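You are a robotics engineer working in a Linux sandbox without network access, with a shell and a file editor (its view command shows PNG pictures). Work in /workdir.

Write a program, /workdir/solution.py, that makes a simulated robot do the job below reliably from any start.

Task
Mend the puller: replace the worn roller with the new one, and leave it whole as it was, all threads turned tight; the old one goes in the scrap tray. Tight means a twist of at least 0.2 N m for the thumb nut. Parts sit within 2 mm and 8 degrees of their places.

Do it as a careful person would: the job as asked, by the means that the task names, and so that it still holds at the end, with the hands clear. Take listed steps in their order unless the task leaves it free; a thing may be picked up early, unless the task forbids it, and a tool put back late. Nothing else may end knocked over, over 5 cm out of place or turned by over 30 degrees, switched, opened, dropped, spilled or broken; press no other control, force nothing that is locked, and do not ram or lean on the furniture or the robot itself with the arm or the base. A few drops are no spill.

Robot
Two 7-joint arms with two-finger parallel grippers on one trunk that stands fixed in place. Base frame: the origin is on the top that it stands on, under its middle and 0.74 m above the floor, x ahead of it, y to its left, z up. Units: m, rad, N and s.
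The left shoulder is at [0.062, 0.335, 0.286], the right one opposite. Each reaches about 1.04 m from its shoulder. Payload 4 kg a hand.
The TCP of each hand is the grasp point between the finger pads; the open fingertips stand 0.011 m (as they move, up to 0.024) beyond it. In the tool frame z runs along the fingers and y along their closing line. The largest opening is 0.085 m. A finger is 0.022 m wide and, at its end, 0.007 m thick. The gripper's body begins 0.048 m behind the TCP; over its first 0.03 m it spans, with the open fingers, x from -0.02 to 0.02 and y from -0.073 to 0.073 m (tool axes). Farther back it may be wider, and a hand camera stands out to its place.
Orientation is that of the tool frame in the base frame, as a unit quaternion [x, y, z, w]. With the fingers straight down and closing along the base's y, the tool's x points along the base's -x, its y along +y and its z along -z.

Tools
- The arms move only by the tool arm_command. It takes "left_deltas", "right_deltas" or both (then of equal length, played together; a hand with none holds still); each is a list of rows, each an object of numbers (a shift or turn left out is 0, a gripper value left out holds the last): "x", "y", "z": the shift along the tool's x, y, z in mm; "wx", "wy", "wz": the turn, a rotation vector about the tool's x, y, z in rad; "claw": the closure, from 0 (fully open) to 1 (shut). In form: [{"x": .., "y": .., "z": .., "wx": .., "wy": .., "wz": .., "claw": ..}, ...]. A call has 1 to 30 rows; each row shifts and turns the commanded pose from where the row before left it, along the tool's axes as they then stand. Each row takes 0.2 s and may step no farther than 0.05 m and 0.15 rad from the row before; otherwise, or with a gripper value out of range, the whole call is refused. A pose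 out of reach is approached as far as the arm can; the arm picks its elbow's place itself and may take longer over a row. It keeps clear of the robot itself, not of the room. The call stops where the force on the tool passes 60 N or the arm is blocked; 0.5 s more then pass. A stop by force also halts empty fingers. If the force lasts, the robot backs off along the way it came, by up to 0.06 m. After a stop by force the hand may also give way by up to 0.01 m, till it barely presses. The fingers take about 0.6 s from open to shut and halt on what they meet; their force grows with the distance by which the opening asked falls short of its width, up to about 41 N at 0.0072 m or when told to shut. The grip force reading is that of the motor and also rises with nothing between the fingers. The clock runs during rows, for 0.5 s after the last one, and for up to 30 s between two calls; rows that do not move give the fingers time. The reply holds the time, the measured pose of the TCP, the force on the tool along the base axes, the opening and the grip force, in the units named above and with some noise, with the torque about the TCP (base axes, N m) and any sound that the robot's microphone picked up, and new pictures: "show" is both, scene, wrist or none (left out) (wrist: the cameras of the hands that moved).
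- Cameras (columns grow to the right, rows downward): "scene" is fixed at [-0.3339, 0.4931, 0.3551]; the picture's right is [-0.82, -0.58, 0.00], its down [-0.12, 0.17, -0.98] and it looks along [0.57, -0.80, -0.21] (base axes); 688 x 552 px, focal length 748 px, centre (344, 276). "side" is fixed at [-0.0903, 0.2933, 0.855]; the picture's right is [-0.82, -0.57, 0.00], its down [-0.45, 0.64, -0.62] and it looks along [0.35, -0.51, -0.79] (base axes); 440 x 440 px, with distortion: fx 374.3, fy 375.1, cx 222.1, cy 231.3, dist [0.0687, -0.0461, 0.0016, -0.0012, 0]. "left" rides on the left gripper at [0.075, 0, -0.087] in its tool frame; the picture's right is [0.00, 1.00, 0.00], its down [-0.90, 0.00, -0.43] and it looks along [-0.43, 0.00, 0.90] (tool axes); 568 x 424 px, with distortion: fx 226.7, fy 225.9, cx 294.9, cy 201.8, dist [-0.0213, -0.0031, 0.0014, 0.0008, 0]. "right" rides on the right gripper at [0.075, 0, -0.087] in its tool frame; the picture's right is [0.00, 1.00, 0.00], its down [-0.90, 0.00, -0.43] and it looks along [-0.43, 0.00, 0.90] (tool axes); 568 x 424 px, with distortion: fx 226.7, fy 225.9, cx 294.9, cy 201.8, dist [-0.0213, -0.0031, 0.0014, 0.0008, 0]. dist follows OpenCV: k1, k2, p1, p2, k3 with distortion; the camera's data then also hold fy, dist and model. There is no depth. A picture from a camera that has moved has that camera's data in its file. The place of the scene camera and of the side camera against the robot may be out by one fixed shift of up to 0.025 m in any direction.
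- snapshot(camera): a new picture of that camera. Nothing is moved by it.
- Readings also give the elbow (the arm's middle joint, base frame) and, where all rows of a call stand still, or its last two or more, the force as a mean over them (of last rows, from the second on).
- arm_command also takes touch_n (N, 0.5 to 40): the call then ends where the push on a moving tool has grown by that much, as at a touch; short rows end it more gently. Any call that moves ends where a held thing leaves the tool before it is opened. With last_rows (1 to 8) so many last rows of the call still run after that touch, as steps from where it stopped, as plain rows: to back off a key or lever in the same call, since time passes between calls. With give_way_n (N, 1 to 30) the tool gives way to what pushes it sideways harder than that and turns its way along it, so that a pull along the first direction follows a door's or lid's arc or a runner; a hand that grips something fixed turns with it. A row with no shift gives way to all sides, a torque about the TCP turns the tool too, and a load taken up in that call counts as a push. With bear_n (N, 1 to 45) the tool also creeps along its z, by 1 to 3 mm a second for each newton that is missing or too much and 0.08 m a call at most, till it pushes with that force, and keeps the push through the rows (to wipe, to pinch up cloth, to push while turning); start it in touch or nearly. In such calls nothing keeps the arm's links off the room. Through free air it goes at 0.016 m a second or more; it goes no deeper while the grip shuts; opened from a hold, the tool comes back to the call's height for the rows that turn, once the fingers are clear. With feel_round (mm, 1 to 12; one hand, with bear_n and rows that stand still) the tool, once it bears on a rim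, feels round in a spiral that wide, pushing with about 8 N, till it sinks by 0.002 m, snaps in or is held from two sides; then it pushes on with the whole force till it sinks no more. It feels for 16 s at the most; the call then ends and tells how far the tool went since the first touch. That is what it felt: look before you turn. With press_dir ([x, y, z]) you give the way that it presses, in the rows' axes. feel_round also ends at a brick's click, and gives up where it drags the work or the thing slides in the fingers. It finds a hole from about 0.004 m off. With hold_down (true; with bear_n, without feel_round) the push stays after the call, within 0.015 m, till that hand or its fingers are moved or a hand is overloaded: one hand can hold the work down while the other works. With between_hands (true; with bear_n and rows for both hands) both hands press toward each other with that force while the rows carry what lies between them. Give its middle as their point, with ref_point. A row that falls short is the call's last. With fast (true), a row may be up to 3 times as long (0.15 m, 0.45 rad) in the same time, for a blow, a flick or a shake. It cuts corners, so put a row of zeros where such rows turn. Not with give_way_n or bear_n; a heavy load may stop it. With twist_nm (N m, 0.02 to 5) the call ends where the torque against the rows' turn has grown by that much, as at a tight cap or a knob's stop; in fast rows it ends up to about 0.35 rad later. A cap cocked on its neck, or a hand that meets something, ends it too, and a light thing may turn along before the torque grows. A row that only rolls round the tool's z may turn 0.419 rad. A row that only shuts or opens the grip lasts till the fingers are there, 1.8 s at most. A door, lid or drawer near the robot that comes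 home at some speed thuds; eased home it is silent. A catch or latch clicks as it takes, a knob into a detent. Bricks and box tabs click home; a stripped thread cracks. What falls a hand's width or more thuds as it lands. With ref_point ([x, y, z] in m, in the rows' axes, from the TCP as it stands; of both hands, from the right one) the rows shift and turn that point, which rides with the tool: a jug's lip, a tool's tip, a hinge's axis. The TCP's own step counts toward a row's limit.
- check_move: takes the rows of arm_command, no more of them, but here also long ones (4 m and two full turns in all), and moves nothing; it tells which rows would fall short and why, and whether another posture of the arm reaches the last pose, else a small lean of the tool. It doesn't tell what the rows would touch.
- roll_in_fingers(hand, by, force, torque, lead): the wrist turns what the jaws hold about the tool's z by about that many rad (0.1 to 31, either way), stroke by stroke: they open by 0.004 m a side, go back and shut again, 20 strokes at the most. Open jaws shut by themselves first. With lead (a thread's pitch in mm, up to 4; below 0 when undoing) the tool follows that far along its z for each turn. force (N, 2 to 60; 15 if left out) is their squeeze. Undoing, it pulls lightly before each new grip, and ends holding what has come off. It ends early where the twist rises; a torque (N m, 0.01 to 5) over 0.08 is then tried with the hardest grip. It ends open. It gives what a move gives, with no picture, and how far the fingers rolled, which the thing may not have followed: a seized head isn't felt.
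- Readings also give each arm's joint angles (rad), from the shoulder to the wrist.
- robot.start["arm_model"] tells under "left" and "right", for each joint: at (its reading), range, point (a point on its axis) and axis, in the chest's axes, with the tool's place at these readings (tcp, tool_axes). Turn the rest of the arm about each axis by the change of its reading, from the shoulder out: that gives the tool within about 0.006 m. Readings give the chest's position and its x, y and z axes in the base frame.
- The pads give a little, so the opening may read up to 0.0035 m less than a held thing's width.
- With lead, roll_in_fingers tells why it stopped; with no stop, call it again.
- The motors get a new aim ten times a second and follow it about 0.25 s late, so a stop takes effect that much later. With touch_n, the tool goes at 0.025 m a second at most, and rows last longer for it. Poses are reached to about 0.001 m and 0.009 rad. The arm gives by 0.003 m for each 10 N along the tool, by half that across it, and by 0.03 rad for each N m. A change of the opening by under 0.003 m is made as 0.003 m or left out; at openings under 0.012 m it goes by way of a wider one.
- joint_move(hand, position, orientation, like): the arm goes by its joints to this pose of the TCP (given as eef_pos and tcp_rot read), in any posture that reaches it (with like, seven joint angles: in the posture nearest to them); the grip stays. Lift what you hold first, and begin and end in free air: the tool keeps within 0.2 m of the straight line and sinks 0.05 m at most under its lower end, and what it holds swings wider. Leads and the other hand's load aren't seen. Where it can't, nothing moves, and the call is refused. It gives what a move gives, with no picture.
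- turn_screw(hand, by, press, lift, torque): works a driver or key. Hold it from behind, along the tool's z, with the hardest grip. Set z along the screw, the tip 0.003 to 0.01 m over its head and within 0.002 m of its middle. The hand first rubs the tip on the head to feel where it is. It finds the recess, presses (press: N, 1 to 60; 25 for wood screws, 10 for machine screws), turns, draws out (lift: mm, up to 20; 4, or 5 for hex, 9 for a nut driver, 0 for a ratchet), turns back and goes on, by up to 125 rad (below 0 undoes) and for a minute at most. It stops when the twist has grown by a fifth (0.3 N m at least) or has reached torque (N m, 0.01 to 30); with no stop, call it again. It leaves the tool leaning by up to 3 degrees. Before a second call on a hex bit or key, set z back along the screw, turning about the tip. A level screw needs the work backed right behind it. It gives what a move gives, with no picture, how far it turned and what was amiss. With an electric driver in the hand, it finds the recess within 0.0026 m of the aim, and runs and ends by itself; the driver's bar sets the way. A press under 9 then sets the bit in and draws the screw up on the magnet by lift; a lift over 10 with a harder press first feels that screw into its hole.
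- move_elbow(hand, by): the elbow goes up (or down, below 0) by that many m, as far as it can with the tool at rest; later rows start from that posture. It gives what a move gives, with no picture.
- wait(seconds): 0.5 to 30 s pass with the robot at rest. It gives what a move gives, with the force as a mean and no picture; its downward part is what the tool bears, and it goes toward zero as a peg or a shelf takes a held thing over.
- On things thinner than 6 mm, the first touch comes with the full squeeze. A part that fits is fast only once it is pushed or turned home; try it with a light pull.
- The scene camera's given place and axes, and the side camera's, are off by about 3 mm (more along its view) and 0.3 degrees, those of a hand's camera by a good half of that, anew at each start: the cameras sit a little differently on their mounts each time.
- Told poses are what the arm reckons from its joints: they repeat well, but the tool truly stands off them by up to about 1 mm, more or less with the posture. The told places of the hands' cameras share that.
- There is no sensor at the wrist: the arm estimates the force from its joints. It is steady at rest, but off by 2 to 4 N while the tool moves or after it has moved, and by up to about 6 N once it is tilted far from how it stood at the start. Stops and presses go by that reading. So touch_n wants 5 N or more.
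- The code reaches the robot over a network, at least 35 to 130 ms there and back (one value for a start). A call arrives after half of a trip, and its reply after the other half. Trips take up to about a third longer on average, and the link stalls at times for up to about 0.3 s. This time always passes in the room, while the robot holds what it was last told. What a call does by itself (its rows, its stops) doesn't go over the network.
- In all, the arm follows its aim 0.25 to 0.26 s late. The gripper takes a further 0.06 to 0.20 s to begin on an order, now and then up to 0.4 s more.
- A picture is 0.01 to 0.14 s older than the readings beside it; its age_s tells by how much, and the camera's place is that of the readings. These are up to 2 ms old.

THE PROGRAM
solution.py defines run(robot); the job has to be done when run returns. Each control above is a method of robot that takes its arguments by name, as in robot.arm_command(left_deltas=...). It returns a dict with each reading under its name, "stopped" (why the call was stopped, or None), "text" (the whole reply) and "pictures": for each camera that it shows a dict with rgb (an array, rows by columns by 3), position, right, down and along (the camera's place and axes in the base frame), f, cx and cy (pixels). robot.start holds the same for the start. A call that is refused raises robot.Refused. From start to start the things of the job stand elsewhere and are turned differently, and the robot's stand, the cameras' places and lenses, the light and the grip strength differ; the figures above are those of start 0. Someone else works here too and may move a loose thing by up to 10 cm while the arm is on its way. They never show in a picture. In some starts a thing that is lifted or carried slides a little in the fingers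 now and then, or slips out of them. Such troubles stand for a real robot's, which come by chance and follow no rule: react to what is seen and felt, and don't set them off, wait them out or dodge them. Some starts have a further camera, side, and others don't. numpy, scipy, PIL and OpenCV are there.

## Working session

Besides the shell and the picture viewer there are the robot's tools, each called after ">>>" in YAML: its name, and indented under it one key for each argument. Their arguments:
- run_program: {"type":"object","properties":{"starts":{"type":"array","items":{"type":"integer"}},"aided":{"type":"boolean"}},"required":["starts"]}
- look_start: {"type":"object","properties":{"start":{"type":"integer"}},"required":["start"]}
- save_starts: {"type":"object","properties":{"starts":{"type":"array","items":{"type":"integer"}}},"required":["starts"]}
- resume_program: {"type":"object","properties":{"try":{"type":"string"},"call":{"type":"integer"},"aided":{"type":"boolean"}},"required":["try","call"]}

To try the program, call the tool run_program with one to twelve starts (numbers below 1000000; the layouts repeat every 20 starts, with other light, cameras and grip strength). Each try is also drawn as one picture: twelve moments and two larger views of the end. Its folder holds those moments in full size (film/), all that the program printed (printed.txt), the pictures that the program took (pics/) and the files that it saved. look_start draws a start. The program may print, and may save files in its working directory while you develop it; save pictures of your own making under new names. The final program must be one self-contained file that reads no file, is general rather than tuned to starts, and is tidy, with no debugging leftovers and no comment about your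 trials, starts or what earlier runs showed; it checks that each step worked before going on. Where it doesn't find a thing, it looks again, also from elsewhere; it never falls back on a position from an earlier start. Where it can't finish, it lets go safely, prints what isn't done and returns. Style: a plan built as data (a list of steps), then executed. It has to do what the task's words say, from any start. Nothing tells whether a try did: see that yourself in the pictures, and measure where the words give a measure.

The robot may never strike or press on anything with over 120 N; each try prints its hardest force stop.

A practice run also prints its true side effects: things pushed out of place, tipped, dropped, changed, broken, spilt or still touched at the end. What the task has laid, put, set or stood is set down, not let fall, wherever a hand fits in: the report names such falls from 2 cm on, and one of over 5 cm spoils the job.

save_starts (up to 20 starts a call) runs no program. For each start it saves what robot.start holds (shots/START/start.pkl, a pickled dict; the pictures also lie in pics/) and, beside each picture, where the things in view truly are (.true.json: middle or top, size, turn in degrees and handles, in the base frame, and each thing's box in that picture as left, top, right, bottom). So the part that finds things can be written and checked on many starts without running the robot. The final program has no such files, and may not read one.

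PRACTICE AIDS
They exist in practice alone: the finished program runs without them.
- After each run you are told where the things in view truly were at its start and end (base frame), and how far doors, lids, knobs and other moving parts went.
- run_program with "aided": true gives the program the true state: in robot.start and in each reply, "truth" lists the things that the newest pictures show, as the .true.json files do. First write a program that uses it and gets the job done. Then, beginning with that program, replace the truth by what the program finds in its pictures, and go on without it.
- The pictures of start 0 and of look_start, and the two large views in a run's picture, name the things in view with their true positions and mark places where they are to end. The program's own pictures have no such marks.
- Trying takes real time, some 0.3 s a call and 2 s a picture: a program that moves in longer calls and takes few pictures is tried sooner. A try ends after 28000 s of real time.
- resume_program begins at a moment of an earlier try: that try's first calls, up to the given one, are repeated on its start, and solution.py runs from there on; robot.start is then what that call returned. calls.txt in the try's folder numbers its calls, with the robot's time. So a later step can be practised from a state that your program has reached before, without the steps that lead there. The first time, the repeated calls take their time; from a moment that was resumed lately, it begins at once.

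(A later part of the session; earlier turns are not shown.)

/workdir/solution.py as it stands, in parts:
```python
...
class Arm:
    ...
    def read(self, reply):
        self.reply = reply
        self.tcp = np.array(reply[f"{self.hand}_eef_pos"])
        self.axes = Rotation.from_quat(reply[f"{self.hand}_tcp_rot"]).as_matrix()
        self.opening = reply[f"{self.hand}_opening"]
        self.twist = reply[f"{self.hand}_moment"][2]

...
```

```bash
cd /workdir && sed -n 1,380p src/d_job.py
```

```text
# ---------------------------------------------------------------- the job

SURVEY_SPOTS = [(0.30, -0.20), (0.24, -0.02), (0.24, 0.17)]
FURTHER_SPOTS = [(0.42, 0.05), (0.44, -0.16), (0.36, -0.36), (0.14, 0.04), (0.14, -0.10)]
SEARCH_STEPS = [(0, 0, 0.22), (0, -0.17, 0.24), (0, 0.17, 0.24), (-0.1, 0, 0.2), (0.1, 0, 0.2)]
SURVEY_HEIGHT, CLEAR_HEIGHT, HOVER = 0.33, 0.14, 0.055
SLACK = 0.014       # the fingers open this much wider than a part
HOME_YAW = -np.pi / 2
YAWS = HOME_YAW + np.radians(np.arange(-240, 136, 15))
LEANS = np.radians(np.arange(-40, 41, 5))
TURN_UP = np.radians([45, -35])     # going from one of these leans to the other turns a fallen part up
NUDGES = [(0, 0), (0.001, 0), (-0.001, 0), (0, 0.001), (0, -0.001)]
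TIGHT = 0.25        # N m; more than is asked, as the wrist's reading is rough


@dataclass
class Hold:
    """How a part sits in the hand: its origin and its axes in the tool's frame, and how to set it down."""
    name: str
    origin: np.ndarray
    axes: np.ndarray
    turn: float             # the hand's yaw less the part's heading
    lean: float
    fallen: bool = False
    early: float = 0.0      # how far above the table it was last stopped

    @property
    def hull(self):
        return self.origin + KINDS[self.name].hull @ self.axes.T

    def place(self, pose, floor=0.0):
        middle = pose[:3] + tool_axes(pose) @ self.hull.mean(0)
        top = np.array([*middle[:2], floor + KINDS[self.name].height])
        return Place(top, pose[3] - self.turn, LYING if self.fallen else 0.0)

    def poses(self, spots, floor, yaws, leans):
        """The poses that stand the part on floor with its middle over spots."""
        poses = np.stack(np.broadcast_arrays(spots[..., 0], spots[..., 1], floor, yaws, leans), -1).astype(float)
        hull = self.hull @ tool_axes(poses).swapaxes(-1, -2)
        poses[..., :2] -= hull[..., :2].mean(-2)
        poses[..., 2] -= hull[..., 2].min(-1)
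        return poses


class Job:
    def __init__(self, robot):
        self.arm, self.idle_arm = Arm(robot, "right"), Arm(robot, "left")
        self.bench = Bench(self.arm.shoulder, self.idle_arm.shoulder)
        self.places = self.bench.places
        self.mount = np.zeros(6)
        self.hold = None
        self.seated = set()
        self.reserved = {}
        self.blocked = []

    # ---- the steps of the plan

    def make_room(self):
        """Raise both hands, put the left one aside and unfold the right arm."""
        for arm, pose in ((self.idle_arm, [0.40, 0.45, 0.42, 0.9, 0]), (self.arm, [0.30, -0.20, 0.38, HOME_YAW, 0])):
            arm.push(arm.pose + UP * (0.42 - arm.pose[2]))
            arm.restart()
            arm.unfold(np.array(pose))

    def survey(self):
        """Look over the table from above: find the puller, the new roller, the tray and the bare places."""
        views, found = [], {}
        wanted = {"gear cover": 0.075, "new roller": NEW_ROLLER.height, "scrap tray": TRAY.height}
        for number, spot in enumerate(SURVEY_SPOTS + FURTHER_SPOTS, 1):
            self.arm.move(np.array([*spot, SURVEY_HEIGHT, HOME_YAW, 0]))
            views.append(self.arm.view(self.mount))
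            self.bench.bare |= views[-1].bare_table(self.bench.points)
            if number < len(SURVEY_SPOTS):
                continue
            area = self.bench.enclosed()
            for (name, top), view in product(wanted.items(), views):
                seen = match(view, KINDS[name], np.array([0.27, -0.05, top]), 0.38,
                             lambda points: self.bench.at(area, points), headings_of(KINDS[name], 0.002), 0.002)
                found[name] = max(found.get(name, seen), seen, key=lambda result: result[0])
            views = []
            if min(score for score, _ in found.values()) > 0.4:
                break
        else:
            raise Trouble("not seen: " + ", ".join(name for name, (score, _) in found.items() if score <= 0.4))
        self.places.update({name: place for name, (_, place) in found.items()})
        cover = self.places["gear cover"]
        self.bench.puller = Place(cover.top * [1, 1, 0], cover.heading)

    def measure_puller(self):
        """Look at the puller with the hand turned three ways, which gives its place and the camera's mount."""
        bench, views, sightings = self.bench, [], []
        for turn, along, height in ((0, 0, 0.19), (0, -0.04, 0.125), (-1, 0, 0.125), (-2, 0.04, 0.125), (0, 0, 0.125)):
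            pose = np.array([*bench.on_puller(0, along, height), self.puller_yaw() + turn * np.pi / 2, 0])
            if not views:
                self.arm.move(pose + UP * (SURVEY_HEIGHT - height))
            self.arm.move(pose)
            views.append(self.arm.view(self.mount))
            headings = bench.puller.heading + np.radians(np.arange(-6, 6.1, 1.5))
            score, place = match(views[-1], COVER, bench.on_puller(0, 0, 0.075), 0.02, anywhere, headings, 0.001)
            sightings += [(*place.top[:2], place.heading)] if score > 0.3 else []
        if len(sightings) < 3:
            raise Trouble("the gear cover does not show from near")
        edges, start = whole_puller_edges(), np.mean(sightings, axis=0)

        def scene(numbers):
            return [(view.mounted(numbers[3:]), placed(edges, [*numbers[:2], 0], turned(numbers[2]))) for view in views]

        fits = [fit(scene, [*start + [0, 0, flip], *np.zeros(6)], [0.01, 0.01, 0.05] + [0.002] * 3 + [0.003] * 3,
                    (7, 5, 3, 2, 1.5, 1.5)) for flip in (0, np.pi)]
        numbers, share = max(fits, key=lambda result: result[1])
        if share < 0.6:
            raise Trouble("the puller does not look as it should")
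        bench.puller, self.mount = Place(np.array([*numbers[:2], 0]), numbers[2]), numbers[3:]
        self.seated = set(PARTS) - {"new roller"}
        self.places.update({name: self.seat(name) for name in self.seated})
        bench.map_strangers()

    def reserve_room(self, name):
        """Keep a place on the table free for a large part, before the small ones take up the room."""
        top = np.array([0, 0, fingertip(KINDS[name].width) - KINDS[name].depth])
        hold = Hold(name, top, tool_axes([0, 0, 0, HOME_YAW, 0]).T, HOME_YAW, 0.0)
        self.reserved[name] = KINDS[name].block(hold.place(self.first_open(self.parking_poses(hold))), 0.004)

    def unscrew(self, name):
        """Turn a thumb nut off its thread, half a turn at a stroke, till a light pull lifts it."""
        if name not in self.seated:
            return
        arm, place = self.arm, self.places[name]
        self.reach_round(name, self.puller_yaw() - 0.75 * np.pi)
        for _ in range(30):
            rise = min(THREAD_PITCH / 2, self.resting_place(name).top[2] - place.top[2])
            arm.roll(np.pi, opening=0, after=rise)
            self.check_grip(name)
            place.top[2] += rise
            if rise < THREAD_PITCH / 2 and self.nut_is_free():
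                self.take_hold(name)
                return
            arm.roll(-np.pi, opening=NUT.width + 0.01)
        raise Trouble(f"the {name} does not come off")

    def take_off(self, name):
        self.fetch(name)
        self.set_aside()

    def scrap(self, name):
        """Stand a part in the middle of the scrap tray."""
        if name in self.seated:
            self.look_for("scrap tray")
        self.fetch(name)
        for _ in range(4):
            tray = self.places["scrap tray"]
            yaws, leans = np.array(list(product(YAWS, LEANS))).T
            poses = self.hold.poses(tray.top, TRAY_FLOOR, yaws, leans)
            pose = self.first_open(self.ranked(poses, hand_balls(KINDS[name].width + SLACK)))
            self.travel(pose + UP * 0.09)
            if not self.locate(self.arm.view(self.mount), "scrap tray"):
                self.search("scrap tray")
            if np.linalg.norm(self.places["scrap tray"].top - tray.top) < 0.006:
                break
        else:
            raise Trouble("the scrap tray does not stay put")
        self.travel(pose + UP * 0.03)
        self.set_down(pose, self.hold.place(pose, TRAY_FLOOR))

    def put_on(self, name):
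        """Thread a part onto its shaft or studs and lower it onto its seat."""
        arm, kind, seat = self.arm, KINDS[name], self.resting_place(name)
        self.fetch(name)
        entry = SHAFT_TOP if PARTS[name][1] in (WHEEL_SHAFT, ROLLER_SHAFT) else STUD_TOP
        for nudge in NUDGES:
            self.travel(self.over_seat(seat, entry + 0.008))
            self.check_hold()
            shift = np.array([*nudge, 0, 0, 0])
            self.carry(self.over_seat(seat, entry + 0.003) + shift, 0.004)
            arm.push(self.over_seat(seat, entry - 0.005) + shift, 0.002)
            self.check_grip(name)
            if arm.tcp[2] - arm.pose[2] < 0.0025:
                break
            arm.push(self.over_seat(seat, entry + 0.008) + shift, 0.004)
        else:
            self.regrip("does not go on")
        pose = self.over_seat(seat, seat.top[2] - kind.height)
        if not kind.round:
            pose[:2] = self.middle_of_play()
        for _ in range(4):
            if self.lower(pose) < 0.0025:
                break
            arm.feel_round()
        else:
            self.regrip("does not go down to its seat")
        self.let_go(name, seat)
        self.seated.add(name)

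    def screw_tight(self, name):
        """Run a thumb nut down its thread, half a turn at a stroke, and tighten it."""
        if name not in self.seated:
            self.put_on(name)
        arm, place, seat = self.arm, self.places[name], self.seat(name)
        self.reach_round(name, self.puller_yaw() + 0.25 * np.pi)
        engaged = place.top[2] < self.resting_place(name).top[2]
        for _ in range(30):
            start, to_go = arm.pose.copy(), place.top[2] - seat.top[2]
            press, fall, nearly = 0 if engaged else 0.002, min(THREAD_PITCH / 2, to_go), to_go < THREAD_PITCH
            resisted = arm.roll(-np.pi, opening=0, before=-press, after=press - fall, twist_nm=0.3 if nearly else 1)
            self.check_grip(name)
            engaged = engaged or not self.nut_is_free()
            place.top[2] -= fall * engaged
            if nearly and (resisted or to_go == fall) and self.tighten(start):
                self.let_go(name, seat)
                return
            arm.roll(start[3] - arm.pose[3], opening=NUT.width + 0.01)
            if resisted or nearly or not engaged:
                arm.move(start - UP * fall * engaged)
        raise Trouble(f"the {name} does not get tight")

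    def check_work(self):
        """See that the worn roller is still in the tray and that the puller looks whole."""
        self.look_for("scrap tray")
        self.look_for("worn roller")
        if np.linalg.norm((self.places["worn roller"].top - self.places["scrap tray"].top)[:2]) > 0.04:
            self.scrap("worn roller")
        view, edges = self.look_from_above(self.bench.puller.top, CLEAR_HEIGHT), whole_puller_edges()
        _, share = fit(lambda shift: [(view, placed(edges, self.bench.puller.top + shift, self.bench.puller.axes))],
                       np.zeros(3), [0.001] * 3)
        if share < 0.55:
            raise Trouble("the puller does not look whole")

    def withdraw(self):
        self.travel(np.array([*SURVEY_SPOTS[1], SURVEY_HEIGHT, HOME_YAW, 0]))

    # ---- when a step fails

    def back_off(self):
        """Get the hand clear of the work."""
        arm = self.arm
        if self.hold and not self.grips(self.hold.name):
            self.lose(self.hold.name)
        if not self.hold:
            arm.fingers(arm.opening + 0.01)
        if arm.pose[2] < CLEAR_HEIGHT:
            arm.push(arm.pose + UP * (CLEAR_HEIGHT - arm.pose[2]), 0.012)

    def lose(self, name):
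        """Count a part as fallen somewhere below the hand; a fallen part is searched for before it is taken."""
        self.hold, self.places[name] = None, Place(self.arm.tcp * [1, 1, 0], tilt=LYING)
        self.seated.discard(name)

    def give_up(self):
        """Put down what is in the hand, on the table or else right where it is, and leave the table."""
        for move in (self.set_aside, self.lower_and_open, self.withdraw):
            try:
                if self.hold or (move == self.withdraw and self.bench.gap is not None):
                    move()
            except Trouble as trouble:
                print(f"While letting go: {trouble}")

    def lower_and_open(self):
        self.arm.push(self.arm.pose - UP * self.foot_height(), 0.004, touch_n=8)
        self.hold = None
        self.back_off()

    # ---- the puller

    def seat(self, name):
        _, along, top = PARTS[name]
        return Place(self.bench.on_puller(0, along, top), self.bench.puller.heading)

    def resting_place(self, name):
        """Where a part comes to rest on the puller: on its seat, or for a nut on the start of the thread."""
        place = self.seat(name)
        place.top[2] += THREAD_LENGTH * (KINDS[name] is NUT)
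        return place

    def puller_yaw(self):
        """The yaw at which the fingers close across the puller."""
        return HOME_YAW + wrapped(2 * self.bench.puller.heading) / 2

    def over_seat(self, seat, floor):
        """The pose that has the held part over its seat with its foot at the height of floor."""
        yaw = self.puller_yaw()
        if not KINDS[self.hold.name].round:
            yaw = HOME_YAW - 0.5 + wrapped(seat.heading + self.hold.turn - HOME_YAW + 0.5)
        return self.hold.poses(seat.top, floor, yaw, 0)

    def middle_of_play(self):
        """Feel how far a plate shifts each way on the thin ends of the studs, and go to the middle of that."""
        arm, pose = self.arm, self.arm.pose.copy()
        for axis in (0, 1):
            ends = []
            for shift in (0.002, -0.002):
                arm.push(pose + shift * np.eye(5)[axis], 0.002)
                ends.append(arm.tcp[axis])
            pose[axis] = np.mean(ends)
        arm.push(pose, 0.002)
        return pose[:2]

    def nut_is_free(self):
        """Pull lightly at the nut in the fingers: it follows only if it is off its thread."""
        arm, pose, height = self.arm, self.arm.pose.copy(), self.arm.tcp[2]
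        arm.push(pose + UP * 0.0035, 0.002)
        followed = arm.tcp[2] - height
        arm.push(pose, 0.002)
        return followed > 0.0022

    def tighten(self, start):
        """Grip the nut anew and turn on slowly till the fingers slip. Tells whether the twist showed it tight."""
        arm = self.arm
        arm.roll(start[3] - arm.pose[3], opening=NUT.width + 0.01)
        arm.move(start)
        twists = []
        for number in range(13):
            arm.roll(-0.08, opening=0 if number == 4 else None, rate=0.05)
            twists.append(arm.twist)
        arm.roll(-0.5, rate=0.05)
        free, gripped = np.mean(twists[1:4]), np.array(twists[4:-1])
        return (gripped[1:] + gripped[:-1]).max() / 2 - free > TIGHT

    # ---- finding things

    def locate(self, view, name, span=0.012):
        """Measure a thing near where it is thought to be. Tells whether it is there."""
        kind, place = KINDS[name], self.places[name]
        headings = [0.0] if kind.round else place.heading + np.radians(np.arange(-9, 9.1, 1.5))
        score, seen = match(view, kind, place.top, span, anywhere, headings, 0.001)
        if score < 0.35:
            return False

        def scene(numbers):
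            return [(view, placed(kind.edges, [*numbers[:2], place.top[2]], turned(numbers[2])))]

        fits = [fit(scene, [*seen.top[:2], seen.heading + flip], [0.003, 0.003, 1e-6 if kind.round else 0.05],
                    blur=kind.blur) for flip in ((0,) if kind.round else (0, np.pi))]
        (x, y, heading), share = max(fits, key=lambda result: result[1])
        if share < 0.3:
            return False
        self.places[name] = Place(np.array([x, y, place.top[2]]), heading)
        return True

    def look_from_above(self, spot, height, yaws=YAWS):
        rises, yaws, leans = np.array(list(product((0, 0.035, 0.07), yaws, LEANS))).T
        poses = np.stack(np.broadcast_arrays(*spot[:2], height + rises, yaws, leans), -1)
        poses = self.ranked(poses, self.balls() + [0, 0, 0, 0.008], costs=5 * rises, rise=0)
        self.travel(self.first_open(poses, rise=0))
        return self.arm.view(self.mount)

    def look_for(self, name):
        if not self.locate(self.look_from_above(self.places[name].top, CLEAR_HEIGHT), name):
            self.search(name)

    def search(self, name):
        """Look for a thing that is not where it was: there, round about, and then all over the table."""
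        if name in PARTS and self.fell_onto_seat(name):
            return
        last, examined = self.places[name].top * [1, 1, 0], []
        for spot in [*last + SEARCH_STEPS, *((*spot, SURVEY_HEIGHT) for spot in SURVEY_SPOTS + FURTHER_SPOTS)]:
            try:
                view = self.look_from_above(spot, spot[2])
                for point in self.sightings(view, name, np.array([*spot[:2], 0]), 0.25)[:3]:
                    if all(np.linalg.norm(point.top - other.top) > 0.015 for other in examined):
                        examined.append(point)
                        if self.examine(name, point):
                            return
            except Trouble:
                self.back_off()
        raise Trouble(f"the {name} is nowhere to be seen")

    def fell_onto_seat(self, name):
        """Feel whether a part that was lost over its seat has fallen onto it."""
        lost, seat = self.places[name], self.resting_place(name)
        if np.linalg.norm((lost.top - seat.top)[:2]) > 0.02:
            return False
        self.places[name] = seat
        try:
            self.reach_round(name, self.puller_yaw())
            self.arm.fingers(0)
            self.check_grip(name)
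            self.seated.add(name)
        except Trouble:
            self.places[name] = lost
```

```bash
cd /workdir && sed -n 381,725p src/d_job.py
```

```text
        self.back_off()
        return name in self.seated

    def sightings(self, view, name, around, span):
        """The places in a view that look like a thing and are not taken by another, best first."""
        kind, bench = KINDS[name], self.bench
        others = [(KINDS[other], place) for other, place in self.places.items() if other != name]
        alike = [(other, place) for other, place in others if other.tint == kind.tint]
        taken = np.array(bench.robot + [other.block(place) for other, place in alike])

        def allowed(points):
            return (bench.at(bench.gap, points) > -0.01) & (bench.beside(taken, points).min(-1) > 0)

        def floor(points):
            return bench.floor(points, [name])

        if kind.tumbles:
            hidden = [place.top + other.hull * 1.15 for other, place in alike]
            return [Place(point) for point in patches(view, kind, around, span, allowed, floor, hidden)]
        step = 0.0012 if kind.round else 0.002
        score, place = match(view, kind, around + [0, 0, kind.height], span, allowed, headings_of(kind, step), step, floor)
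        return [place] if score > 0.5 else []

    def examine(self, name, sighting):
        """Look closely at a sighting of a thing, from two sides if it may have tumbled. Tells whether it is there."""
        kind, lost, foot = KINDS[name], self.places[name], sighting.top * [1, 1, 0]
        height = self.bench.floor(foot, [name]) + 0.08
        if not kind.tumbles:
            self.places[name] = sighting
            if self.locate(self.look_from_above(foot, max(height, CLEAR_HEIGHT)), name):
                return True
            self.places[name] = lost
            return False
        views = [self.look_from_above(foot, height)]
        for seen in self.sightings(views[0], name, foot, 0.025)[:1]:
            views.append(self.look_from_above(seen.top, height, YAWS[abs(np.sin(YAWS - self.arm.pose[3])) > 0.8]))
            share, place = posture(views, kind, np.array([*seen.top[:2], self.bench.floor(seen.top, [name])]))
            if share > 0.45:
                self.places[name] = place
                return True
        return False

    # ---- getting about

    def balls(self):
        """The hand as it is now, with what it holds."""
        balls = hand_balls(self.arm.opening)
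        if self.hold:
            balls = np.vstack([balls, np.pad(self.hold.hull, ((0, 0), (0, 1)))])
        return balls

    def way_to(self, pose):
        """A free way to a pose: level and as low as may be, straight or else by way of the puller; or None."""
        start, balls = self.arm.pose, self.balls()
        if np.linalg.norm((pose - start) * [1, 1, 0, 0.1, 0.3]) < 0.006:
            return [pose]
        hub = self.bench.on_puller(0.035, 0, 0)
        heights = np.arange(min(start[2], pose[2]), 0.36, 0.01)
        heights = sorted([start[2], pose[2], *heights], key=lambda z: abs(z - start[2]) + abs(z - pose[2]) - z / 99)
        for height, corners in product(heights, ([start, pose], [start, [*hub, *start[3:]], [*hub, *pose[3:]], pose])):
            corners = np.array(corners)
            corners[:, 2] = height
            poses = np.concatenate([np.linspace(a, b, int(np.linalg.norm((b - a) * [1, 1, 0, 0.1, 0.3]) / 0.008) + 2)
                                    for a, b in zip(corners, corners[1:])])
            if self.arm.reaches(poses[1:]).all():
                room = self.bench.room(poses, balls)
                if room.min() > np.clip(min(room[0], room[-1]) - 0.001, 0.004 + 0.008 * (height < 0.12), 0.012):
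                    return [*corners, pose]
        return None

    def travel(self, pose):
        way = self.way_to(pose)
        if way is None:
            raise Trouble("there is no free way for the hand")
        for waypoint in way:
            if abs(waypoint - self.arm.pose).max() > 0.0003:
                self.carry(waypoint)

    def carry(self, pose, step=0.04):
        self.arm.move(pose, step)
        if self.hold:
            self.check_grip(self.hold.name)

    def ranked(self, poses, balls, without=(), costs=0.0, rise=HOVER):
        """Those poses that are in reach and leave room for the hand, the ones with most room and least lean first."""
        costs = costs + 0.05 * abs(poses[:, 3] - HOME_YAW) + abs(poses[:, 4]) + 0.3 * (poses[:, 4] != 0)
        reached = self.arm.reaches(poses) & self.arm.reaches(poses + UP * rise)
        poses, costs = poses[reached], costs[reached]
        room = self.bench.room(poses, balls, without) if len(poses) else costs
        order = np.argsort(costs + 40 * (0.010 - room).clip(0) + 200 * (0.004 - room).clip(0))
        return poses[order[room[order] > 0]]

    def first_open(self, poses, rise=HOVER):
        """The first of poses that the arm can get over and go down to."""
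        for _ in range(15):
            if not len(poses):
                break
            way = self.way_to(poses[0] + UP * rise)
            if way is not None and self.arm.can_follow(way + [poses[0]]):
                return poses[0]
            poses = poses[np.linalg.norm((poses - poses[0]) * [1, 1, 0, 0.06, 0.2], axis=1) > 0.025]
        raise NoRoom("there is no room for the hand")

    # ---- taking and putting

    def grasps(self, name, yaws, leans):
        """The poses that have the fingers round a part where it is."""
        kind, place = KINDS[name], self.places[name]
        depth = kind.tall(place.tilt) - 0.0015 - FINGER_WIDTH / 2 * abs(np.sin(leans))
        depth = np.minimum(depth, 0.028 if place.tilt else kind.depth)
        poses = np.stack(np.broadcast_arrays(*place.top[:2], place.top[2] - depth / 2, yaws, leans), -1).astype(float)
        ahead = depth / 2 / np.cos(leans) - fingertip(kind.width)
        poses[..., :3] += tool_axes(poses)[..., 2] * np.asarray(ahead)[..., None]
        return poses

    def turning_grasp(self, name, yaw, leans):
        """The pose round a fallen part at the first lean whose fingertips just clear the floor at both leans."""
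        kind, place, tool = KINDS[name], self.places[name], tool_axes([0, 0, 0, yaw, leans[0]])
        hull = (kind.origin(place) + kind.hull @ place.axes.T) @ tool
        ups = np.column_stack([np.sin(leans), -np.cos(leans)])
        x, z = np.linalg.solve(ups, (hull[:, ::2] @ ups.T).min(0) + 0.0015 + FINGER_WIDTH / 2 * abs(ups[:, 0]))
        return np.array([*tool @ [x, hull[:, 1].mean(), z - fingertip(kind.width)], yaw, leans[0]])

    def reach_round(self, name, yaw):
        """Bring the open fingers round a part that is on the puller."""
        pose = self.grasps(name, yaw, 0.0)
        self.arm.fingers(KINDS[name].width + SLACK)
        self.travel(pose + UP * (0.105 + fingertip(KINDS[name].width) - pose[2]))
        self.descend(pose)

    def descend(self, pose):
        self.arm.move(pose, 0.01, touch_n=10)

    def fetch(self, name):
        """Have a part upright in the upright hand, clear of the table and the puller."""
        for _ in range(6):
            if not self.hold:
                self.grasp(name)
            self.lift()
            if not self.hold.lean and not self.hold.fallen:
                return
            self.set_aside()
        raise Trouble(f"the {name} cannot be taken upright")

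    def grasp(self, name):
        if self.places[name].tilt:
            self.search(name)
        if name in self.seated and KINDS[name] is NUT:
            self.unscrew(name)
            return
        try:
            if name in self.seated:
                self.reach_round(name, self.puller_yaw())
            elif self.places[name].tilt:
                self.reach_round_fallen(name)
            else:
                self.reach_round_loose(name)
        except NoRoom:
            self.draw_clear(name)
            raise
        self.arm.fingers(0)
        self.check_grip(name)
        self.take_hold(name)

    def draw_clear(self, name):
        """Put the shut fingers on top of a part that has no room round it, and slide it to where it has more."""
        arm, bench, place = self.arm, self.bench, self.places[name]
        outline, blocks = place.top + KINDS[name].hull @ turned(place.heading).T, bench.blocks([name])

        def margin(shift):
            points = outline + shift
            return min(0.035, bench.beside(blocks, points).min(), bench.at(bench.gap, points).min())

        shifts = [turned(angle)[:, 0] * way for angle, way in product(np.arange(16) * np.pi / 8, (0.025, 0.05))]
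        shift = np.pad(max(shifts, key=lambda shift: margin(shift) + margin(shift / 2)), (0, 2))
        poses = np.array([[*place.top[:2], place.top[2] + fingertip(0), yaw, 0] for yaw in YAWS])
        arm.fingers(0)
        pose = self.first_open(self.ranked(poses, hand_balls(0), [name]))
        self.travel(pose + UP * HOVER)
        arm.push(pose - UP * 0.004, 0.004, touch_n=6)
        arm.push(arm.pose + shift, 0.005, bear_n=8)
        arm.restart()
        self.lose(name)

    def lift(self):
        foot = self.foot_height()
        clear = STUD_TOP + 0.013 if foot > BASE_TOP / 2 else 0.03 if self.hold.fallen else 0.015
        if foot < clear:
            self.carry(self.arm.pose + UP * (clear - foot), 0.01)

    def reach_round_fallen(self, name):
        """Bring the open fingers round a fallen part: leaning so as to turn it up, or else just to move it."""
        kind, place = KINDS[name], self.places[name]
        yaws = YAWS if place.tilt == UPSIDE_DOWN else place.heading + np.pi * np.arange(-4, 3)
        turning = [self.turning_grasp(name, yaw, TURN_UP[::way]) for yaw, way in product(yaws, (1, -1))
                   if place.tilt == UPSIDE_DOWN or not kind.hub or way * np.cos(yaw - place.heading) > 0]
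        moving = self.grasps(name, *np.array(list(product(yaws, LEANS[abs(LEANS) < 0.5]))).T)
        costs = np.r_[np.zeros(len(turning)), np.full(len(moving), 2.0)]
        self.arm.fingers(kind.width + SLACK)
        pose = self.first_open(self.ranked(np.vstack([turning, moving]), hand_balls(kind.width + SLACK), [name], costs))
        self.travel(pose + UP * HOVER)
        self.descend(pose)

    def reach_round_loose(self, name):
        """Bring the open fingers round a part that stands loose, as seen from right over it."""
        arm, kind = self.arm, KINDS[name]
        arm.fingers(kind.width + SLACK)
        for _ in range(5):
            before = self.places[name]
            across = before.heading + np.pi * np.arange(-3.5, 3)
            yaws, leans = np.array(list(product(YAWS if kind.round else across, LEANS))).T
            pose = self.first_open(self.ranked(self.grasps(name, yaws, leans), hand_balls(kind.width + SLACK), [name]))
            self.travel(pose + UP * HOVER)
            if not self.locate(arm.view(self.mount), name):
                self.lose(name)
                raise Trouble(f"the {name} is not where it was")
            turn = 0 if kind.round else wrapped(2 * (self.places[name].heading - before.heading)) / 2
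            if np.linalg.norm(self.places[name].top - before.top) < 0.003 and abs(turn) < 0.05:
                pose = self.grasps(name, pose[3] + turn, pose[4])
                arm.move(pose + UP * (kind.depth + 0.008))
                self.descend(pose)
                return
        raise Trouble(f"the {name} does not stay put")

    def foot_height(self):
        return (self.arm.pose[:3] + self.hold.hull @ self.arm.axes.T)[:, 2].min()

    def take_hold(self, name):
        arm, place = self.arm, self.places.pop(name)
        yaw, lean = arm.pose[3], arm.pose[4] if abs(arm.pose[4]) > 0.03 else 0.0
        origin = (KINDS[name].origin(place) - arm.tcp) @ arm.axes * [1, 0, 1]
        axes = tool_axes([0, 0, 0, yaw, lean]).T @ place.axes
        if place.tilt and abs(lean) > 0.5:
            lean = TURN_UP.sum() - lean
        self.hold = Hold(name, origin, axes, yaw - place.heading, lean, bool(place.tilt))
        self.seated.discard(name)

    def grips(self, name):
        return abs(self.arm.opening - KINDS[name].width) < 0.004

    def check_grip(self, name):
        if not self.grips(name):
            self.lose(name)
            raise Trouble(f"the {name} is not between the fingers")

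    def check_hold(self):
        """See whether the part still sits in the fingers as it was taken; if not, take it anew."""
        hold, kind, view = self.hold, KINDS[self.hold.name], self.arm.view(self.mount)

        def scene(numbers):
            axes = Rotation.from_rotvec([0, *numbers[3:]]).as_matrix() @ hold.axes
            return [(view, placed(placed(kind.edges, hold.origin + numbers[:3], axes), view.tcp, view.tool))]

        doubt = [0.003, 0.0005, 1e-6, 1e-6, 1e-6] if kind.round else [0.003, 0.0005, 0.0005, 0.05, 0.01]
        numbers, share = fit(scene, np.zeros(5), doubt, (5, 3, 2, 1.5), kind.blur)
        if abs(numbers[0]) > 0.0015 or abs(numbers[3]) > 0.035 or share < 0.25:
            self.regrip("has slid in the fingers")

    def regrip(self, why):
        name = self.hold.name
        self.lift()
        self.set_aside()
        raise Trouble(f"the {name} {why}")

    def parking_poses(self, hold):
        """The poses that stand a held part on a bare place with room round it, the best ones first."""
        kind, bench = KINDS[hold.name], self.bench
        spots = bench.points[::3, ::3][bench.bare[::3, ::3] & (bench.gap[::3, ::3] > 0.04)]
        spots = spots[(np.linalg.norm(spots[:, :2] - self.arm.shoulder[:2], axis=1) < 0.67) & (spots[:, 0] > 0)]
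        taken = [*bench.blocks(), *self.blocked, *(block for name, block in self.reserved.items() if name != hold.name)]
        if "new roller" in self.places:
            taken.append(NEW_ROLLER.block(self.places["new roller"], 0.012))
        clearance = np.minimum(bench.beside(np.array(taken), bench.points).min(-1), bench.gap + 0.008)
        choices = []
        for yaw in HOME_YAW + np.radians([0, -45, -90, 45] if kind.round else np.arange(-150, 91, 15)):
            outline = spots[:, None] + kind.hull[kind.hull[:, 2] == 0] @ turned(yaw - hold.turn).T
            margin = bench.at(clearance, outline).min(-1)
            free = (margin > 0.018) & (bench.at(bench.bare, outline).mean(-1) > 0.7)
            far = np.linalg.norm(spots[free] - bench.on_puller(0.035, 0, 0), axis=1)
            choices.append(np.column_stack([hold.poses(spots[free], 0, yaw, hold.lean), far]))
        choices = np.concatenate(choices)
        choices, balls = choices[self.arm.reaches(choices[:, :5] * [1, 1, 1, 1, 0])], hand_balls(kind.width + SLACK)
        for lean in TURN_UP if hold.fallen else ():
            leaning = choices[:, :5] * [1, 1, 1, 1, 0] + [0, 0, 0.005, 0, lean]
            choices[:, 5] += ~self.arm.reaches(leaning) | (bench.room(leaning, balls) < 0.008)
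        return self.ranked(choices[:, :5], balls, costs=choices[:, 5])

    def set_aside(self):
        """Stand the held part on the table."""
        pose = self.first_open(self.parking_poses(self.hold), rise=0.035)
        self.travel(pose + UP * 0.035)
        self.reserved.pop(self.hold.name, None)
        self.set_down(pose, self.hold.place(pose))

    def lower(self, pose):
        """Lower the held part till it touches. Tells how far the hand is left above the pose."""
        self.arm.push(pose - UP * 0.001, 0.004, touch_n=10)
        self.check_grip(self.hold.name)
        return self.arm.tcp[2] - pose[2]

    def set_down(self, pose, place):
        """Lower the held part till it stands, let go of it and see that it is in its place.

        A part that is stopped early meets something, unless it is stopped just as early in another place.
        """
        hold, early = self.hold, self.lower(pose)
        if early > 0.006 and abs(early - hold.early) > 0.003:
            hold.early = early
            self.blocked.append(KINDS[hold.name].block(place))
            raise Trouble(f"something is in the way of the {hold.name}")
        self.let_go(hold.name, place)
        if not hold.fallen and not self.locate(self.arm.view(self.mount), hold.name):
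            self.lose(hold.name)
            raise Trouble(f"the {hold.name} does not stand where it was put")

    def let_go(self, name, place):
        self.hold, self.places[name] = None, place
        self.arm.fingers(KINDS[name].width + SLACK)
        self.arm.move(self.arm.pose + UP * HOVER, 0.02)


def anywhere(points):
    return True


def headings_of(kind, step):
    """The headings to try in a search with pixels of that size."""
    return [0.0] if kind.round else np.arange(-np.pi / 2, np.pi / 2, 2 * step / kind.radius)


def run(robot):
    job = Job(robot)
    for number, (action, *things) in enumerate(PLAN):
        for _ in range(ATTEMPTS):
            try:
                getattr(job, action)(*things)
                break
            except Trouble as trouble:
                print(f"{action}: {trouble}")
                job.back_off()
        else:
            job.give_up()
            print("Not done:", "; ".join(" ".join(step) for step in PLAN[number:]))
            return
    print("The puller is mended and the worn roller is in the scrap tray.")
```

```bash
cd /workdir && cat src/z_dev.py build.py exp/drops.py ed.py pic.py; ls runs | tail -30
```

```text
# ================= development hook (not part of the final program)
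import pickle as _pk, time as _tm, traceback as _tb, os as _os
np.set_printoptions(suppress=True, linewidth=220, precision=1)
_LOG = []; _NOTES = open('notes.txt', 'w'); _T = [0.0]
_JOB = []
class _Hand(BaseException): pass
def _note(*a):
    print(f'[{len(_LOG)} t{_T[0]:.0f}]', *a, file=_NOTES, flush=True)
class _Rec:
    def __init__(s, robot, old=None, upto=0):
        s.r = robot; s.Refused = robot.Refused; s.old = old; s.upto = upto; s.truth = {}
        s.start = old['start'] if old else robot.start
    def __getattr__(s, name):
        def f(**kw):
            i = len(_LOG)
            if i == s.upto and s.old and 'experiment' in globals() and not _JOB[1:]: _JOB.append(1); raise _Hand()
            if i < s.upto:
                n, k, rep = s.old['log'][i]
                if n != name: _note('REPLAY MISMATCH', i, n, name)
                _LOG.append((n, k, rep)); rep = _unpack(rep)
            else:
                try: rep = getattr(s.r, name)(**kw)
                except s.Refused as e:
                    _note('REFUSED', name, e); _LOG.append((name, kw, {'refused': str(e)})); raise
                _LOG.append((name, kw, _pack(rep)))
            if 'refused' in rep: raise s.Refused(rep['refused'])
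            _T[0] = rep.get('t', _T[0])
            if rep.get('stopped'): _note('   STOP', rep['stopped'][:150], np.array(rep.get('right_eef_pos', 0)) * 1000)
            odd = [l for l in rep['text'].split('\n') if not l.startswith(('left_', 'right_', 'chest', 't:', 'right joints', 'left joints', 'every row', 'stopped', 'head pan'))]
            if odd: _note('   TEXT', ' | '.join(odd)[:250])
            return rep
        return f
def _pack(rep):
    rep = dict(rep); rep['pictures'] = {c: dict(p, rgb=cv2.imencode('.png', p['rgb'])[1]) for c, p in rep.get('pictures', {}).items()}; return rep
def _unpack(rep):
    rep = dict(rep); rep['pictures'] = {c: dict(p, rgb=cv2.imdecode(p['rgb'], 1)) for c, p in rep.get('pictures', {}).items()}; return rep
def _wrap(owner, name, say):
    g = globals() if owner is None else None
    f = g[name] if g else getattr(owner, name)
    def w(*a, **k):
        r = f(*a, **k)
        try: say(r, *a, **k)
        except Exception as e: _note('note failed', name, repr(e))
        return r
    if g: g[name] = w
    else: setattr(owner, name, w)
def _truth(job, name):
    key = {'new roller': 'roller'}.get(name, name.replace('left ', '').replace('right ', ''))
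    ts = [t for t in job.arm.reply.get('truth') or [] if t['name'] == key]
    if not ts: return ''
    p = job.places[name].top if name in job.places else job.arm.tcp
    t = min(ts, key=lambda t: np.linalg.norm(np.array(t['centre'][:2]) - p[:2]))
    return f"truth {np.array(t['centre']) * 1000} yaw {t['yaw']} tilt {t['tilt']}"
_wrap(None, 'match', lambda r, v, kind, *a: _note('   match %.2f' % r[0], r[1] and (r[1].top * 1000, round(float(np.degrees(r[1].heading)), 1))))
_wrap(None, 'fit', lambda r, *a, **k: _note('   fit %.2f' % r[1], r[0] * 1000))
_wrap(Job, 'locate', lambda r, job, v, name, *a, **k: _note('  locate', name, r, job.places[name].top * 1000, _truth(job, name)))
_wrap(Job, 'first_open', lambda r, job, poses, **k: _note('  best', r[:3] * 1000, np.degrees(r[3:]), 'of', len(poses)))
_wrap(Job, 'take_hold', lambda r, job, name: _note('  hold', name, job.hold.origin * 1000, 'lean %.0f' % np.degrees(job.hold.lean), 'op', job.arm.opening, 'grip', job.arm.reply['right_grasp_force']))
_wrap(Job, 'nut_is_free', lambda r, job: _note('  free', r, (np.diff([_LOG[i][2]['right_eef_pos'][2] for i in (-3, -2, -1)]) * 1000), [_LOG[i][2]['right_force'][2] for i in (-3, -2, -1)]))
_wrap(Arm, 'roll', lambda r, arm, angle, **k: arm.opening < 0.03 and abs(angle) > 1 and _note('  roll %.2f' % angle, (arm.tcp - arm.aim) * 1000, 'F', arm.reply['right_force'], 'Mz', arm.twist, [(t['centre'][2], t['yaw']) for t in arm.reply.get('truth') or [] if t['name'] == 'thumb nut' and np.linalg.norm(t['centre'][:2] - arm.tcp[:2]) < 0.01]))
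_wrap(Arm, 'push', lambda r, arm, pose, step=0.04, **k: step < 0.005 and 'touch_n' in k and _note('  push', pose[:3] * 1000, 'off', (arm.tcp - pose[:3]) * 1000, 'F', arm.reply['right_force']))
_wrap(Job, 'tighten', lambda r, job, start: _note('  tighten', r, [l[2]['right_moment'][2] for l in _LOG[-13:]]))
_wrap(Job, '__init__', lambda r, job, robot: _JOB.append(job))
_wrap(None, 'posture', lambda r, views, kind, foot: _note('   posture %.2f' % r[0], r[1].top * 1000, np.degrees([r[1].heading, r[1].tilt]), [(t['name'], t['centre'], t['yaw'], t['tilt']) for t in _JOB[0].arm.reply.get('truth') or [] if 'centre' in t and np.linalg.norm(t['centre'][:2] - foot[:2]) < 0.02]))
_wrap(Job, 'sightings', lambda r, job, view, name, around, span: _note('  sightings', name, [p.top * 1000 for p in r[:4]]))
_wrap(Job, 'middle_of_play', lambda r, job: _note('  play', [np.array(l[2]['right_eef_pos'][:2]) * 1000 for l in _LOG[-6:]], r * 1000))
_wrap(Arm, 'feel_round', lambda r, arm: _note('  feel', arm.tcp * 1000))
def _steps():
    for name in {s[0] for s in PLAN}:
        def mk(name, f):
            def w(job, *a):
                _note('STEP', name, *a)
                try: return f(job, *a)
                except Trouble as e: _note('TROUBLE', e); raise
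            return w
        setattr(Job, name, mk(name, getattr(Job, name)))
_steps()
_run = run
def run(robot):
    old = _pk.load(open(REPLAY[0], 'rb')) if REPLAY else None
    rec = _Rec(robot, old, REPLAY[1] if REPLAY else 0)
    try:
        try: _run(rec)
        except _Hand: experiment(_JOB[0])
    except Exception: _note(_tb.format_exc()); print('CRASH', _tb.format_exc()[-300:])
    finally: _pk.dump({'start': rec.start, 'log': _LOG}, open('log.pkl', 'wb'))
import sys,glob
main=''.join(open(f).read() for f in sorted(glob.glob('/workdir/src/[a-y]_*.py')))
open('/workdir/main.py','w').write(main)
args=[a for a in sys.argv[1:] if not a.endswith('.py')]; extra=''.join(open(a).read() for a in sys.argv[1:] if a.endswith('.py'))
if args[0]=='final': open('/workdir/solution.py','w').write(main)
else:
    rep=None if len(args)<2 else (f'/workdir/runs/{args[1]}/log.pkl',int(args[2]))
    open('/workdir/solution.py','w').write(main+f'\nREPLAY={rep!r}\n'+open('/workdir/src/z_dev.py').read()+'\n'+extra)
_rng = np.random.default_rng(int(_tm.time() * 1000) % 2**31 + _os.getpid())
def _drop(job, name, mode):
    if name in job.__dict__.setdefault('dropped', {}).get(mode, ()): return job.take_off(name) if job.hold or job.places[name].tilt else None
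    arm = job.arm
    job.fetch(name)
    hold = job.hold
    if mode == 'puller':
        spot = job.bench.on_puller(_rng.uniform(-0.02, 0.09), _rng.uniform(-0.08, 0.08), 0)
        poses = hold.poses(spot, 0.1, YAWS, 0.0)
    else:
        spots = job.parking_poses(hold); spot = spots[_rng.integers(min(len(spots), 600))]
        yaws, leans = np.array(list(product(YAWS, np.radians([35, 45, 55] if mode == 'lean' else [0])))).T
        poses = hold.poses(spot, 0.03 if mode == 'lean' else 0.1, yaws, leans)
        if mode == 'lean': poses = poses[poses[:, 4] > 0.9]
    poses = job.ranked(poses, job.balls(), costs=_rng.uniform(0, 0.3, len(poses)), rise=0.0)
    job.travel(job.first_open(poses, rise=0))
    job.dropped.setdefault(mode, []).append(name)
    _note('DROP', name, mode, arm.pose[:3] * 1000)
    arm.fingers(KINDS[name].width + 0.02)
    job.lose(name); job.back_off()
    job.take_off(name)
def _d(job, name, mode):
    _note('STEP drop', name, mode)
    try: _drop(job, name, mode)
    except Trouble as e: _note('TROUBLE', e); raise
Job.drop = _d
_i = PLAN.index(("put_on", "new roller"))
PLAN[_i:_i] = [('drop', n, m) for n, m in [('right thumb nut', 'lean'), ('left spacer', 'lean'), ('new roller', 'lean'), ('left thumb nut', 'lean'), ('small gear', 'lean'), ('right spacer', 'high')]]
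_i = PLAN.index(("put_on", "left spacer"))
PLAN[_i:_i] = [('drop', 'left spacer', 'puller')]
_i = PLAN.index(("put_on", "right thumb nut"))
PLAN[_i:_i] = [('drop', 'right thumb nut', 'puller')]
def sub(f,a,b):
    f='/workdir/src/'+f; s=open(f).read(); assert s.count(a)==1,(f,a,s.count(a)); open(f,'w').write(s.replace(a,b))
def between(f,a,b,new):
    f='/workdir/src/'+f; s=open(f).read(); assert s.count(a)==1,(f,a,s.count(a)); i=s.index(a); j=s.index(b,i+1); open(f,'w').write(s[:i]+new+s[j:])
A,B,C,D,Z='a_shapes.py','b_vision.py','c_arm.py','d_job.py','z_dev.py'
import pickle,cv2,numpy as np,sys
def load(d): return pickle.load(open(f'/workdir/runs/{d}/log.pkl','rb'))
def rgb(rep): return cv2.imdecode(rep['pictures']['right']['rgb'],1)
if __name__=='__main__':
    ims=[]
    for a in sys.argv[2:]:
        d,ns=a.split(':'); log=load(d)['log']
        for n in ns.split(','):
            n=int(n)
            while not log[n-1][2].get('pictures'): n+=1
            im=rgb(log[n-1][2])[:,:,::-1].copy(); cv2.putText(im,f'{d} {n}',(4,14),0,0.5,(255,0,255)); ims.append(im)
    c=int(sys.argv[1])
    while len(ims)%c: ims.append(ims[0]*0)
    cv2.imwrite('/workdir/v/pic.png',np.vstack([np.hstack(ims[i:i+c]) for i in range(0,len(ims),c)]))
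010_start31
010_start32
010_start34
010_start35
010_start36
011_start0
012_start0
012_start15
012_start5
012_start8
013_start15
014_start40
014_start41
014_start46
014_start48
014_start50
014_start51
014_start53
014_start55
014_start56
014_start57
014_start58
014_start59
015_start57
016_start60
016_start61
016_start65
016_start68
016_start77
016_start78
```

```bash
cd /workdir && tail -40 runs/016_start61/notes.txt | cut -c1-220; sed -n 112,126p runs/016_start61/calls.txt | cut -c1-160
```

```text
[93 t266]   free True [ 3.6 -3.5] [0.1, -1.1, -0.5]
[93 t266]   hold left thumb nut [ 0.2  0.  10.8] lean 0 op 0.0255 grip 38.9
[93 t266] STEP take_off left thumb nut
[95 t267]   best [332.  -91.2  25.8] [-90.   0.] of 1598
[98 t274]   push [332.  -91.2  24.8] off [0.4 0.5 0.7] F [-0.6, -0.8, 0.4]
[101 t278]    match 0.84 (array([333., -90.,  15.]), 0.0)
[101 t278]    fit 0.84 [332.6 -90.9  -0. ]
[101 t278]   locate left thumb nut True [332.6 -90.9  15. ] truth [332. -91.   8.] yaw 55.0 tilt 0
[101 t278] STEP take_off gear cover
[106 t286]   hold gear cover [ 0.2  0.  15.8] lean 0 op 0.0439 grip 38.6
[108 t288]   best [152.  -10.2  23.8] [-90.   0.] of 1908
[110 t290]    STOP stopped in row 1 (right hand): the held thing left the tool; the commanded pose is now the measured one [151.6 -10.1 116.5]
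[110 t290] TROUBLE stopped in row 1 (right hand): the held thing left the tool; the commanded pose is now the measured one
[112 t292] STEP take_off gear cover
[113 t292]   best [151.6 -10.1 220. ] [-90.   0.] of 828
[115 t294]    match 0.59 (array([171.6,  -0.1,   8. ]), 5.8)
[115 t294]   sightings gear cover [array([171.6,  -0.1,   8. ])]
[116 t294]   best [171.6  -0.1 140. ] [-90.   0.] of 842
[119 t299]    match 0.65 (array([170.6,  -1.1,   8. ]), 7.3)
[119 t299]    fit 0.93 [170.6  -0.8 126.4]
[119 t299]    fit 0.80 [ 170.7   -0.8 3268.5]
[119 t299]   locate gear cover True [170.6  -0.8   8. ] truth [170.  -1.   4.] yaw -83.0 tilt 0
[120 t300] TROUBLE there is no room for the hand
[121 t301] STEP take_off gear cover
[122 t302] TROUBLE there is no room for the hand
[123 t303] STEP take_off gear cover
[124 t304] TROUBLE there is no room for the hand
[125 t305] STEP take_off gear cover
[126 t306] TROUBLE there is no room for the hand
[127 t307] STEP take_off gear cover
[128 t308] TROUBLE there is no room for the hand
[129 t309] STEP take_off gear cover
[130 t310] TROUBLE there is no room for the hand
[131 t311] STEP take_off gear cover
[132 t312] TROUBLE there is no room for the hand
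[133 t313] STEP take_off gear cover
[134 t314] TROUBLE there is no room for the hand
[135 t315] STEP take_off gear cover
[136 t316] TROUBLE there is no room for the hand
[137 t317] STEP withdraw
112 292.5 s arm_command
113 292.6 s check_move
114 293.7 s arm_command
115 294.5 s arm_command
116 296.3 s check_move
117 297.1 s arm_command
118 298.0 s arm_command
119 298.8 s arm_command
120 300.3 s arm_command
121 301.2 s arm_command
122 302.2 s arm_command
123 303.2 s arm_command
124 304.2 s arm_command
125 305.3 s arm_command
126 306.3 s arm_command
```

```bash
cd /workdir && tail -32 runs/016_start60/notes.txt | cut -c1-220; sed -n 143,155p runs/016_start60/calls.txt | cut -c1-160
```

```text
  File "solution.py", line 1443, in run
    try: _run(rec)
         ~~~~^^^^^
  File "solution.py", line 1350, in run
    getattr(job, action)(*things)
    ~~~~~~~~~~~~~~~~~~~~^^^^^^^^^
  File "solution.py", line 1433, in w
    try: return f(job, *a)
                ~^^^^^^^^^
  File "solution.py", line 801, in take_off
    self.fetch(name)
    ~~~~~~~~~~^^^^^^
  File "solution.py", line 1176, in fetch
    self.grasp(name)
    ~~~~~~~~~~^^^^^^
  File "solution.py", line 1185, in grasp
    self.search(name)
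    ~~~~~~~~~~~^^^^^^
  File "solution.py", line 1020, in search
    if self.examine(name, point):
       ~~~~~~~~~~~~^^^^^^^^^^^^^
  File "solution.py", line 1075, in examine
    share, place = posture(views, kind, np.array([*seen.top[:2], self.bench.floor(seen.top, [name])]))
                   ~~~~~~~^^^^^^^^^^^^^^^^^^^^^^^^^^^^^^^^^^^^^^^^^^^^^^^^^^^^^^^^^^^^^^^^^^^^^^^^^^^^
  File "solution.py", line 1404, in w
    r = f(*a, **k); say(r, *a, **k); return r
                    ~~~^^^^^^^^^^^^
  File "solution.py", line 1424, in <lambda>
    _wrap(None, 'posture', lambda r, views, kind, foot: _note('   posture %.2f' % r[0], r[1].top * 1000, np.degrees([r[1].heading, r[1].tilt]), [(t['name'], t['centre'], t['yaw'], t['tilt']) for t in _JOB[0].arm.reply.ge
                                                                                                                                                                                                                            
KeyError: 'centre'

143 333.5 s check_move
144 334.3 s arm_command
145 335.6 s arm_command
146 336.4 s arm_command
147 336.6 s check_move
148 338.8 s arm_command
149 339.5 s arm_command
```

```bash
cd /workdir && python3 build.py dev 016_start61 120 && python3 -c "import ast;ast.parse(open('solution.py').read())" && echo ok
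```

```text
ok
```

>>> resume_program:
  try: "016_start61"
  call: 120
  aided: true

```text
start 61: the program ran to its end; ended at 962 s after 435 calls; force stops 0; side effects: none; picture: runs/017_start61/film.png
truly, at the start (base frame, m): roller middle [0.381, 0.095, 0.015], turned -44.0 degrees; knurled wheel middle [0.24, 0.008, 0.029], turned -90.0 degrees; bearing plate middle [0.24, 0.025, 0.049], turned -90.0 degrees; gear cover middle [0.24, 0.025, 0.071], turned -90.0 degrees; spacer middle [0.24, -0.035, 0.06], turned -90.0 degrees; thumb nut middle [0.24, 0.085, 0.082], turned -90.0 degrees; thumb nut middle [0.24, -0.035, 0.082], turned -90.0 degrees; worn roller middle [0.24, 0.04, 0.029], turned -90.0 degrees; scrap top [0.37, -0.29, 0.004], turned -90.0 degrees; elastic puller leaflet middle [0.533, -0.126, 0.133], turned -89.0 degrees; scrap tray middle [0.37, -0.29, 0.014], turned -90.0 degrees; tension unit leaflet middle [0.529, 0.485, 0.133], turned -90.0 degrees
truly, at the end (base frame, m): roller middle [0.24, 0.04, 0.029], turned -135.0 degrees; knurled wheel middle [0.24, 0.008, 0.029], turned -90.0 degrees; bearing plate middle [0.24, 0.025, 0.049], turned -90.0 degrees; gear cover middle [0.24, 0.025, 0.071], turned -90.0 degrees; spacer middle [0.24, -0.035, 0.06], turned -90.0 degrees; thumb nut middle [0.24, 0.085, 0.082], turned 34.0 degrees; thumb nut middle [0.24, -0.035, 0.082], turned 35.0 degrees; worn roller middle [0.367, -0.289, 0.019], turned -46.0 degrees; scrap top [0.37, -0.29, 0.004], turned -90.0 degrees; tension unit leaflet middle [0.529, 0.485, 0.133], turned -90.0 degrees; elastic puller leaflet middle [0.533, -0.126, 0.133], turned -89.0 degrees; scrap tray middle [0.37, -0.29, 0.014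], turned -90.0 degrees
take_off: stopped in row 1 (right hand): the held thing left the tool; the commanded pose is now the measured one
take_off: there is no room for the hand
take_off: there is no room for the hand
put_on: the new roller is not where it was
The puller is mended and the worn roller is in the scrap tray.
```

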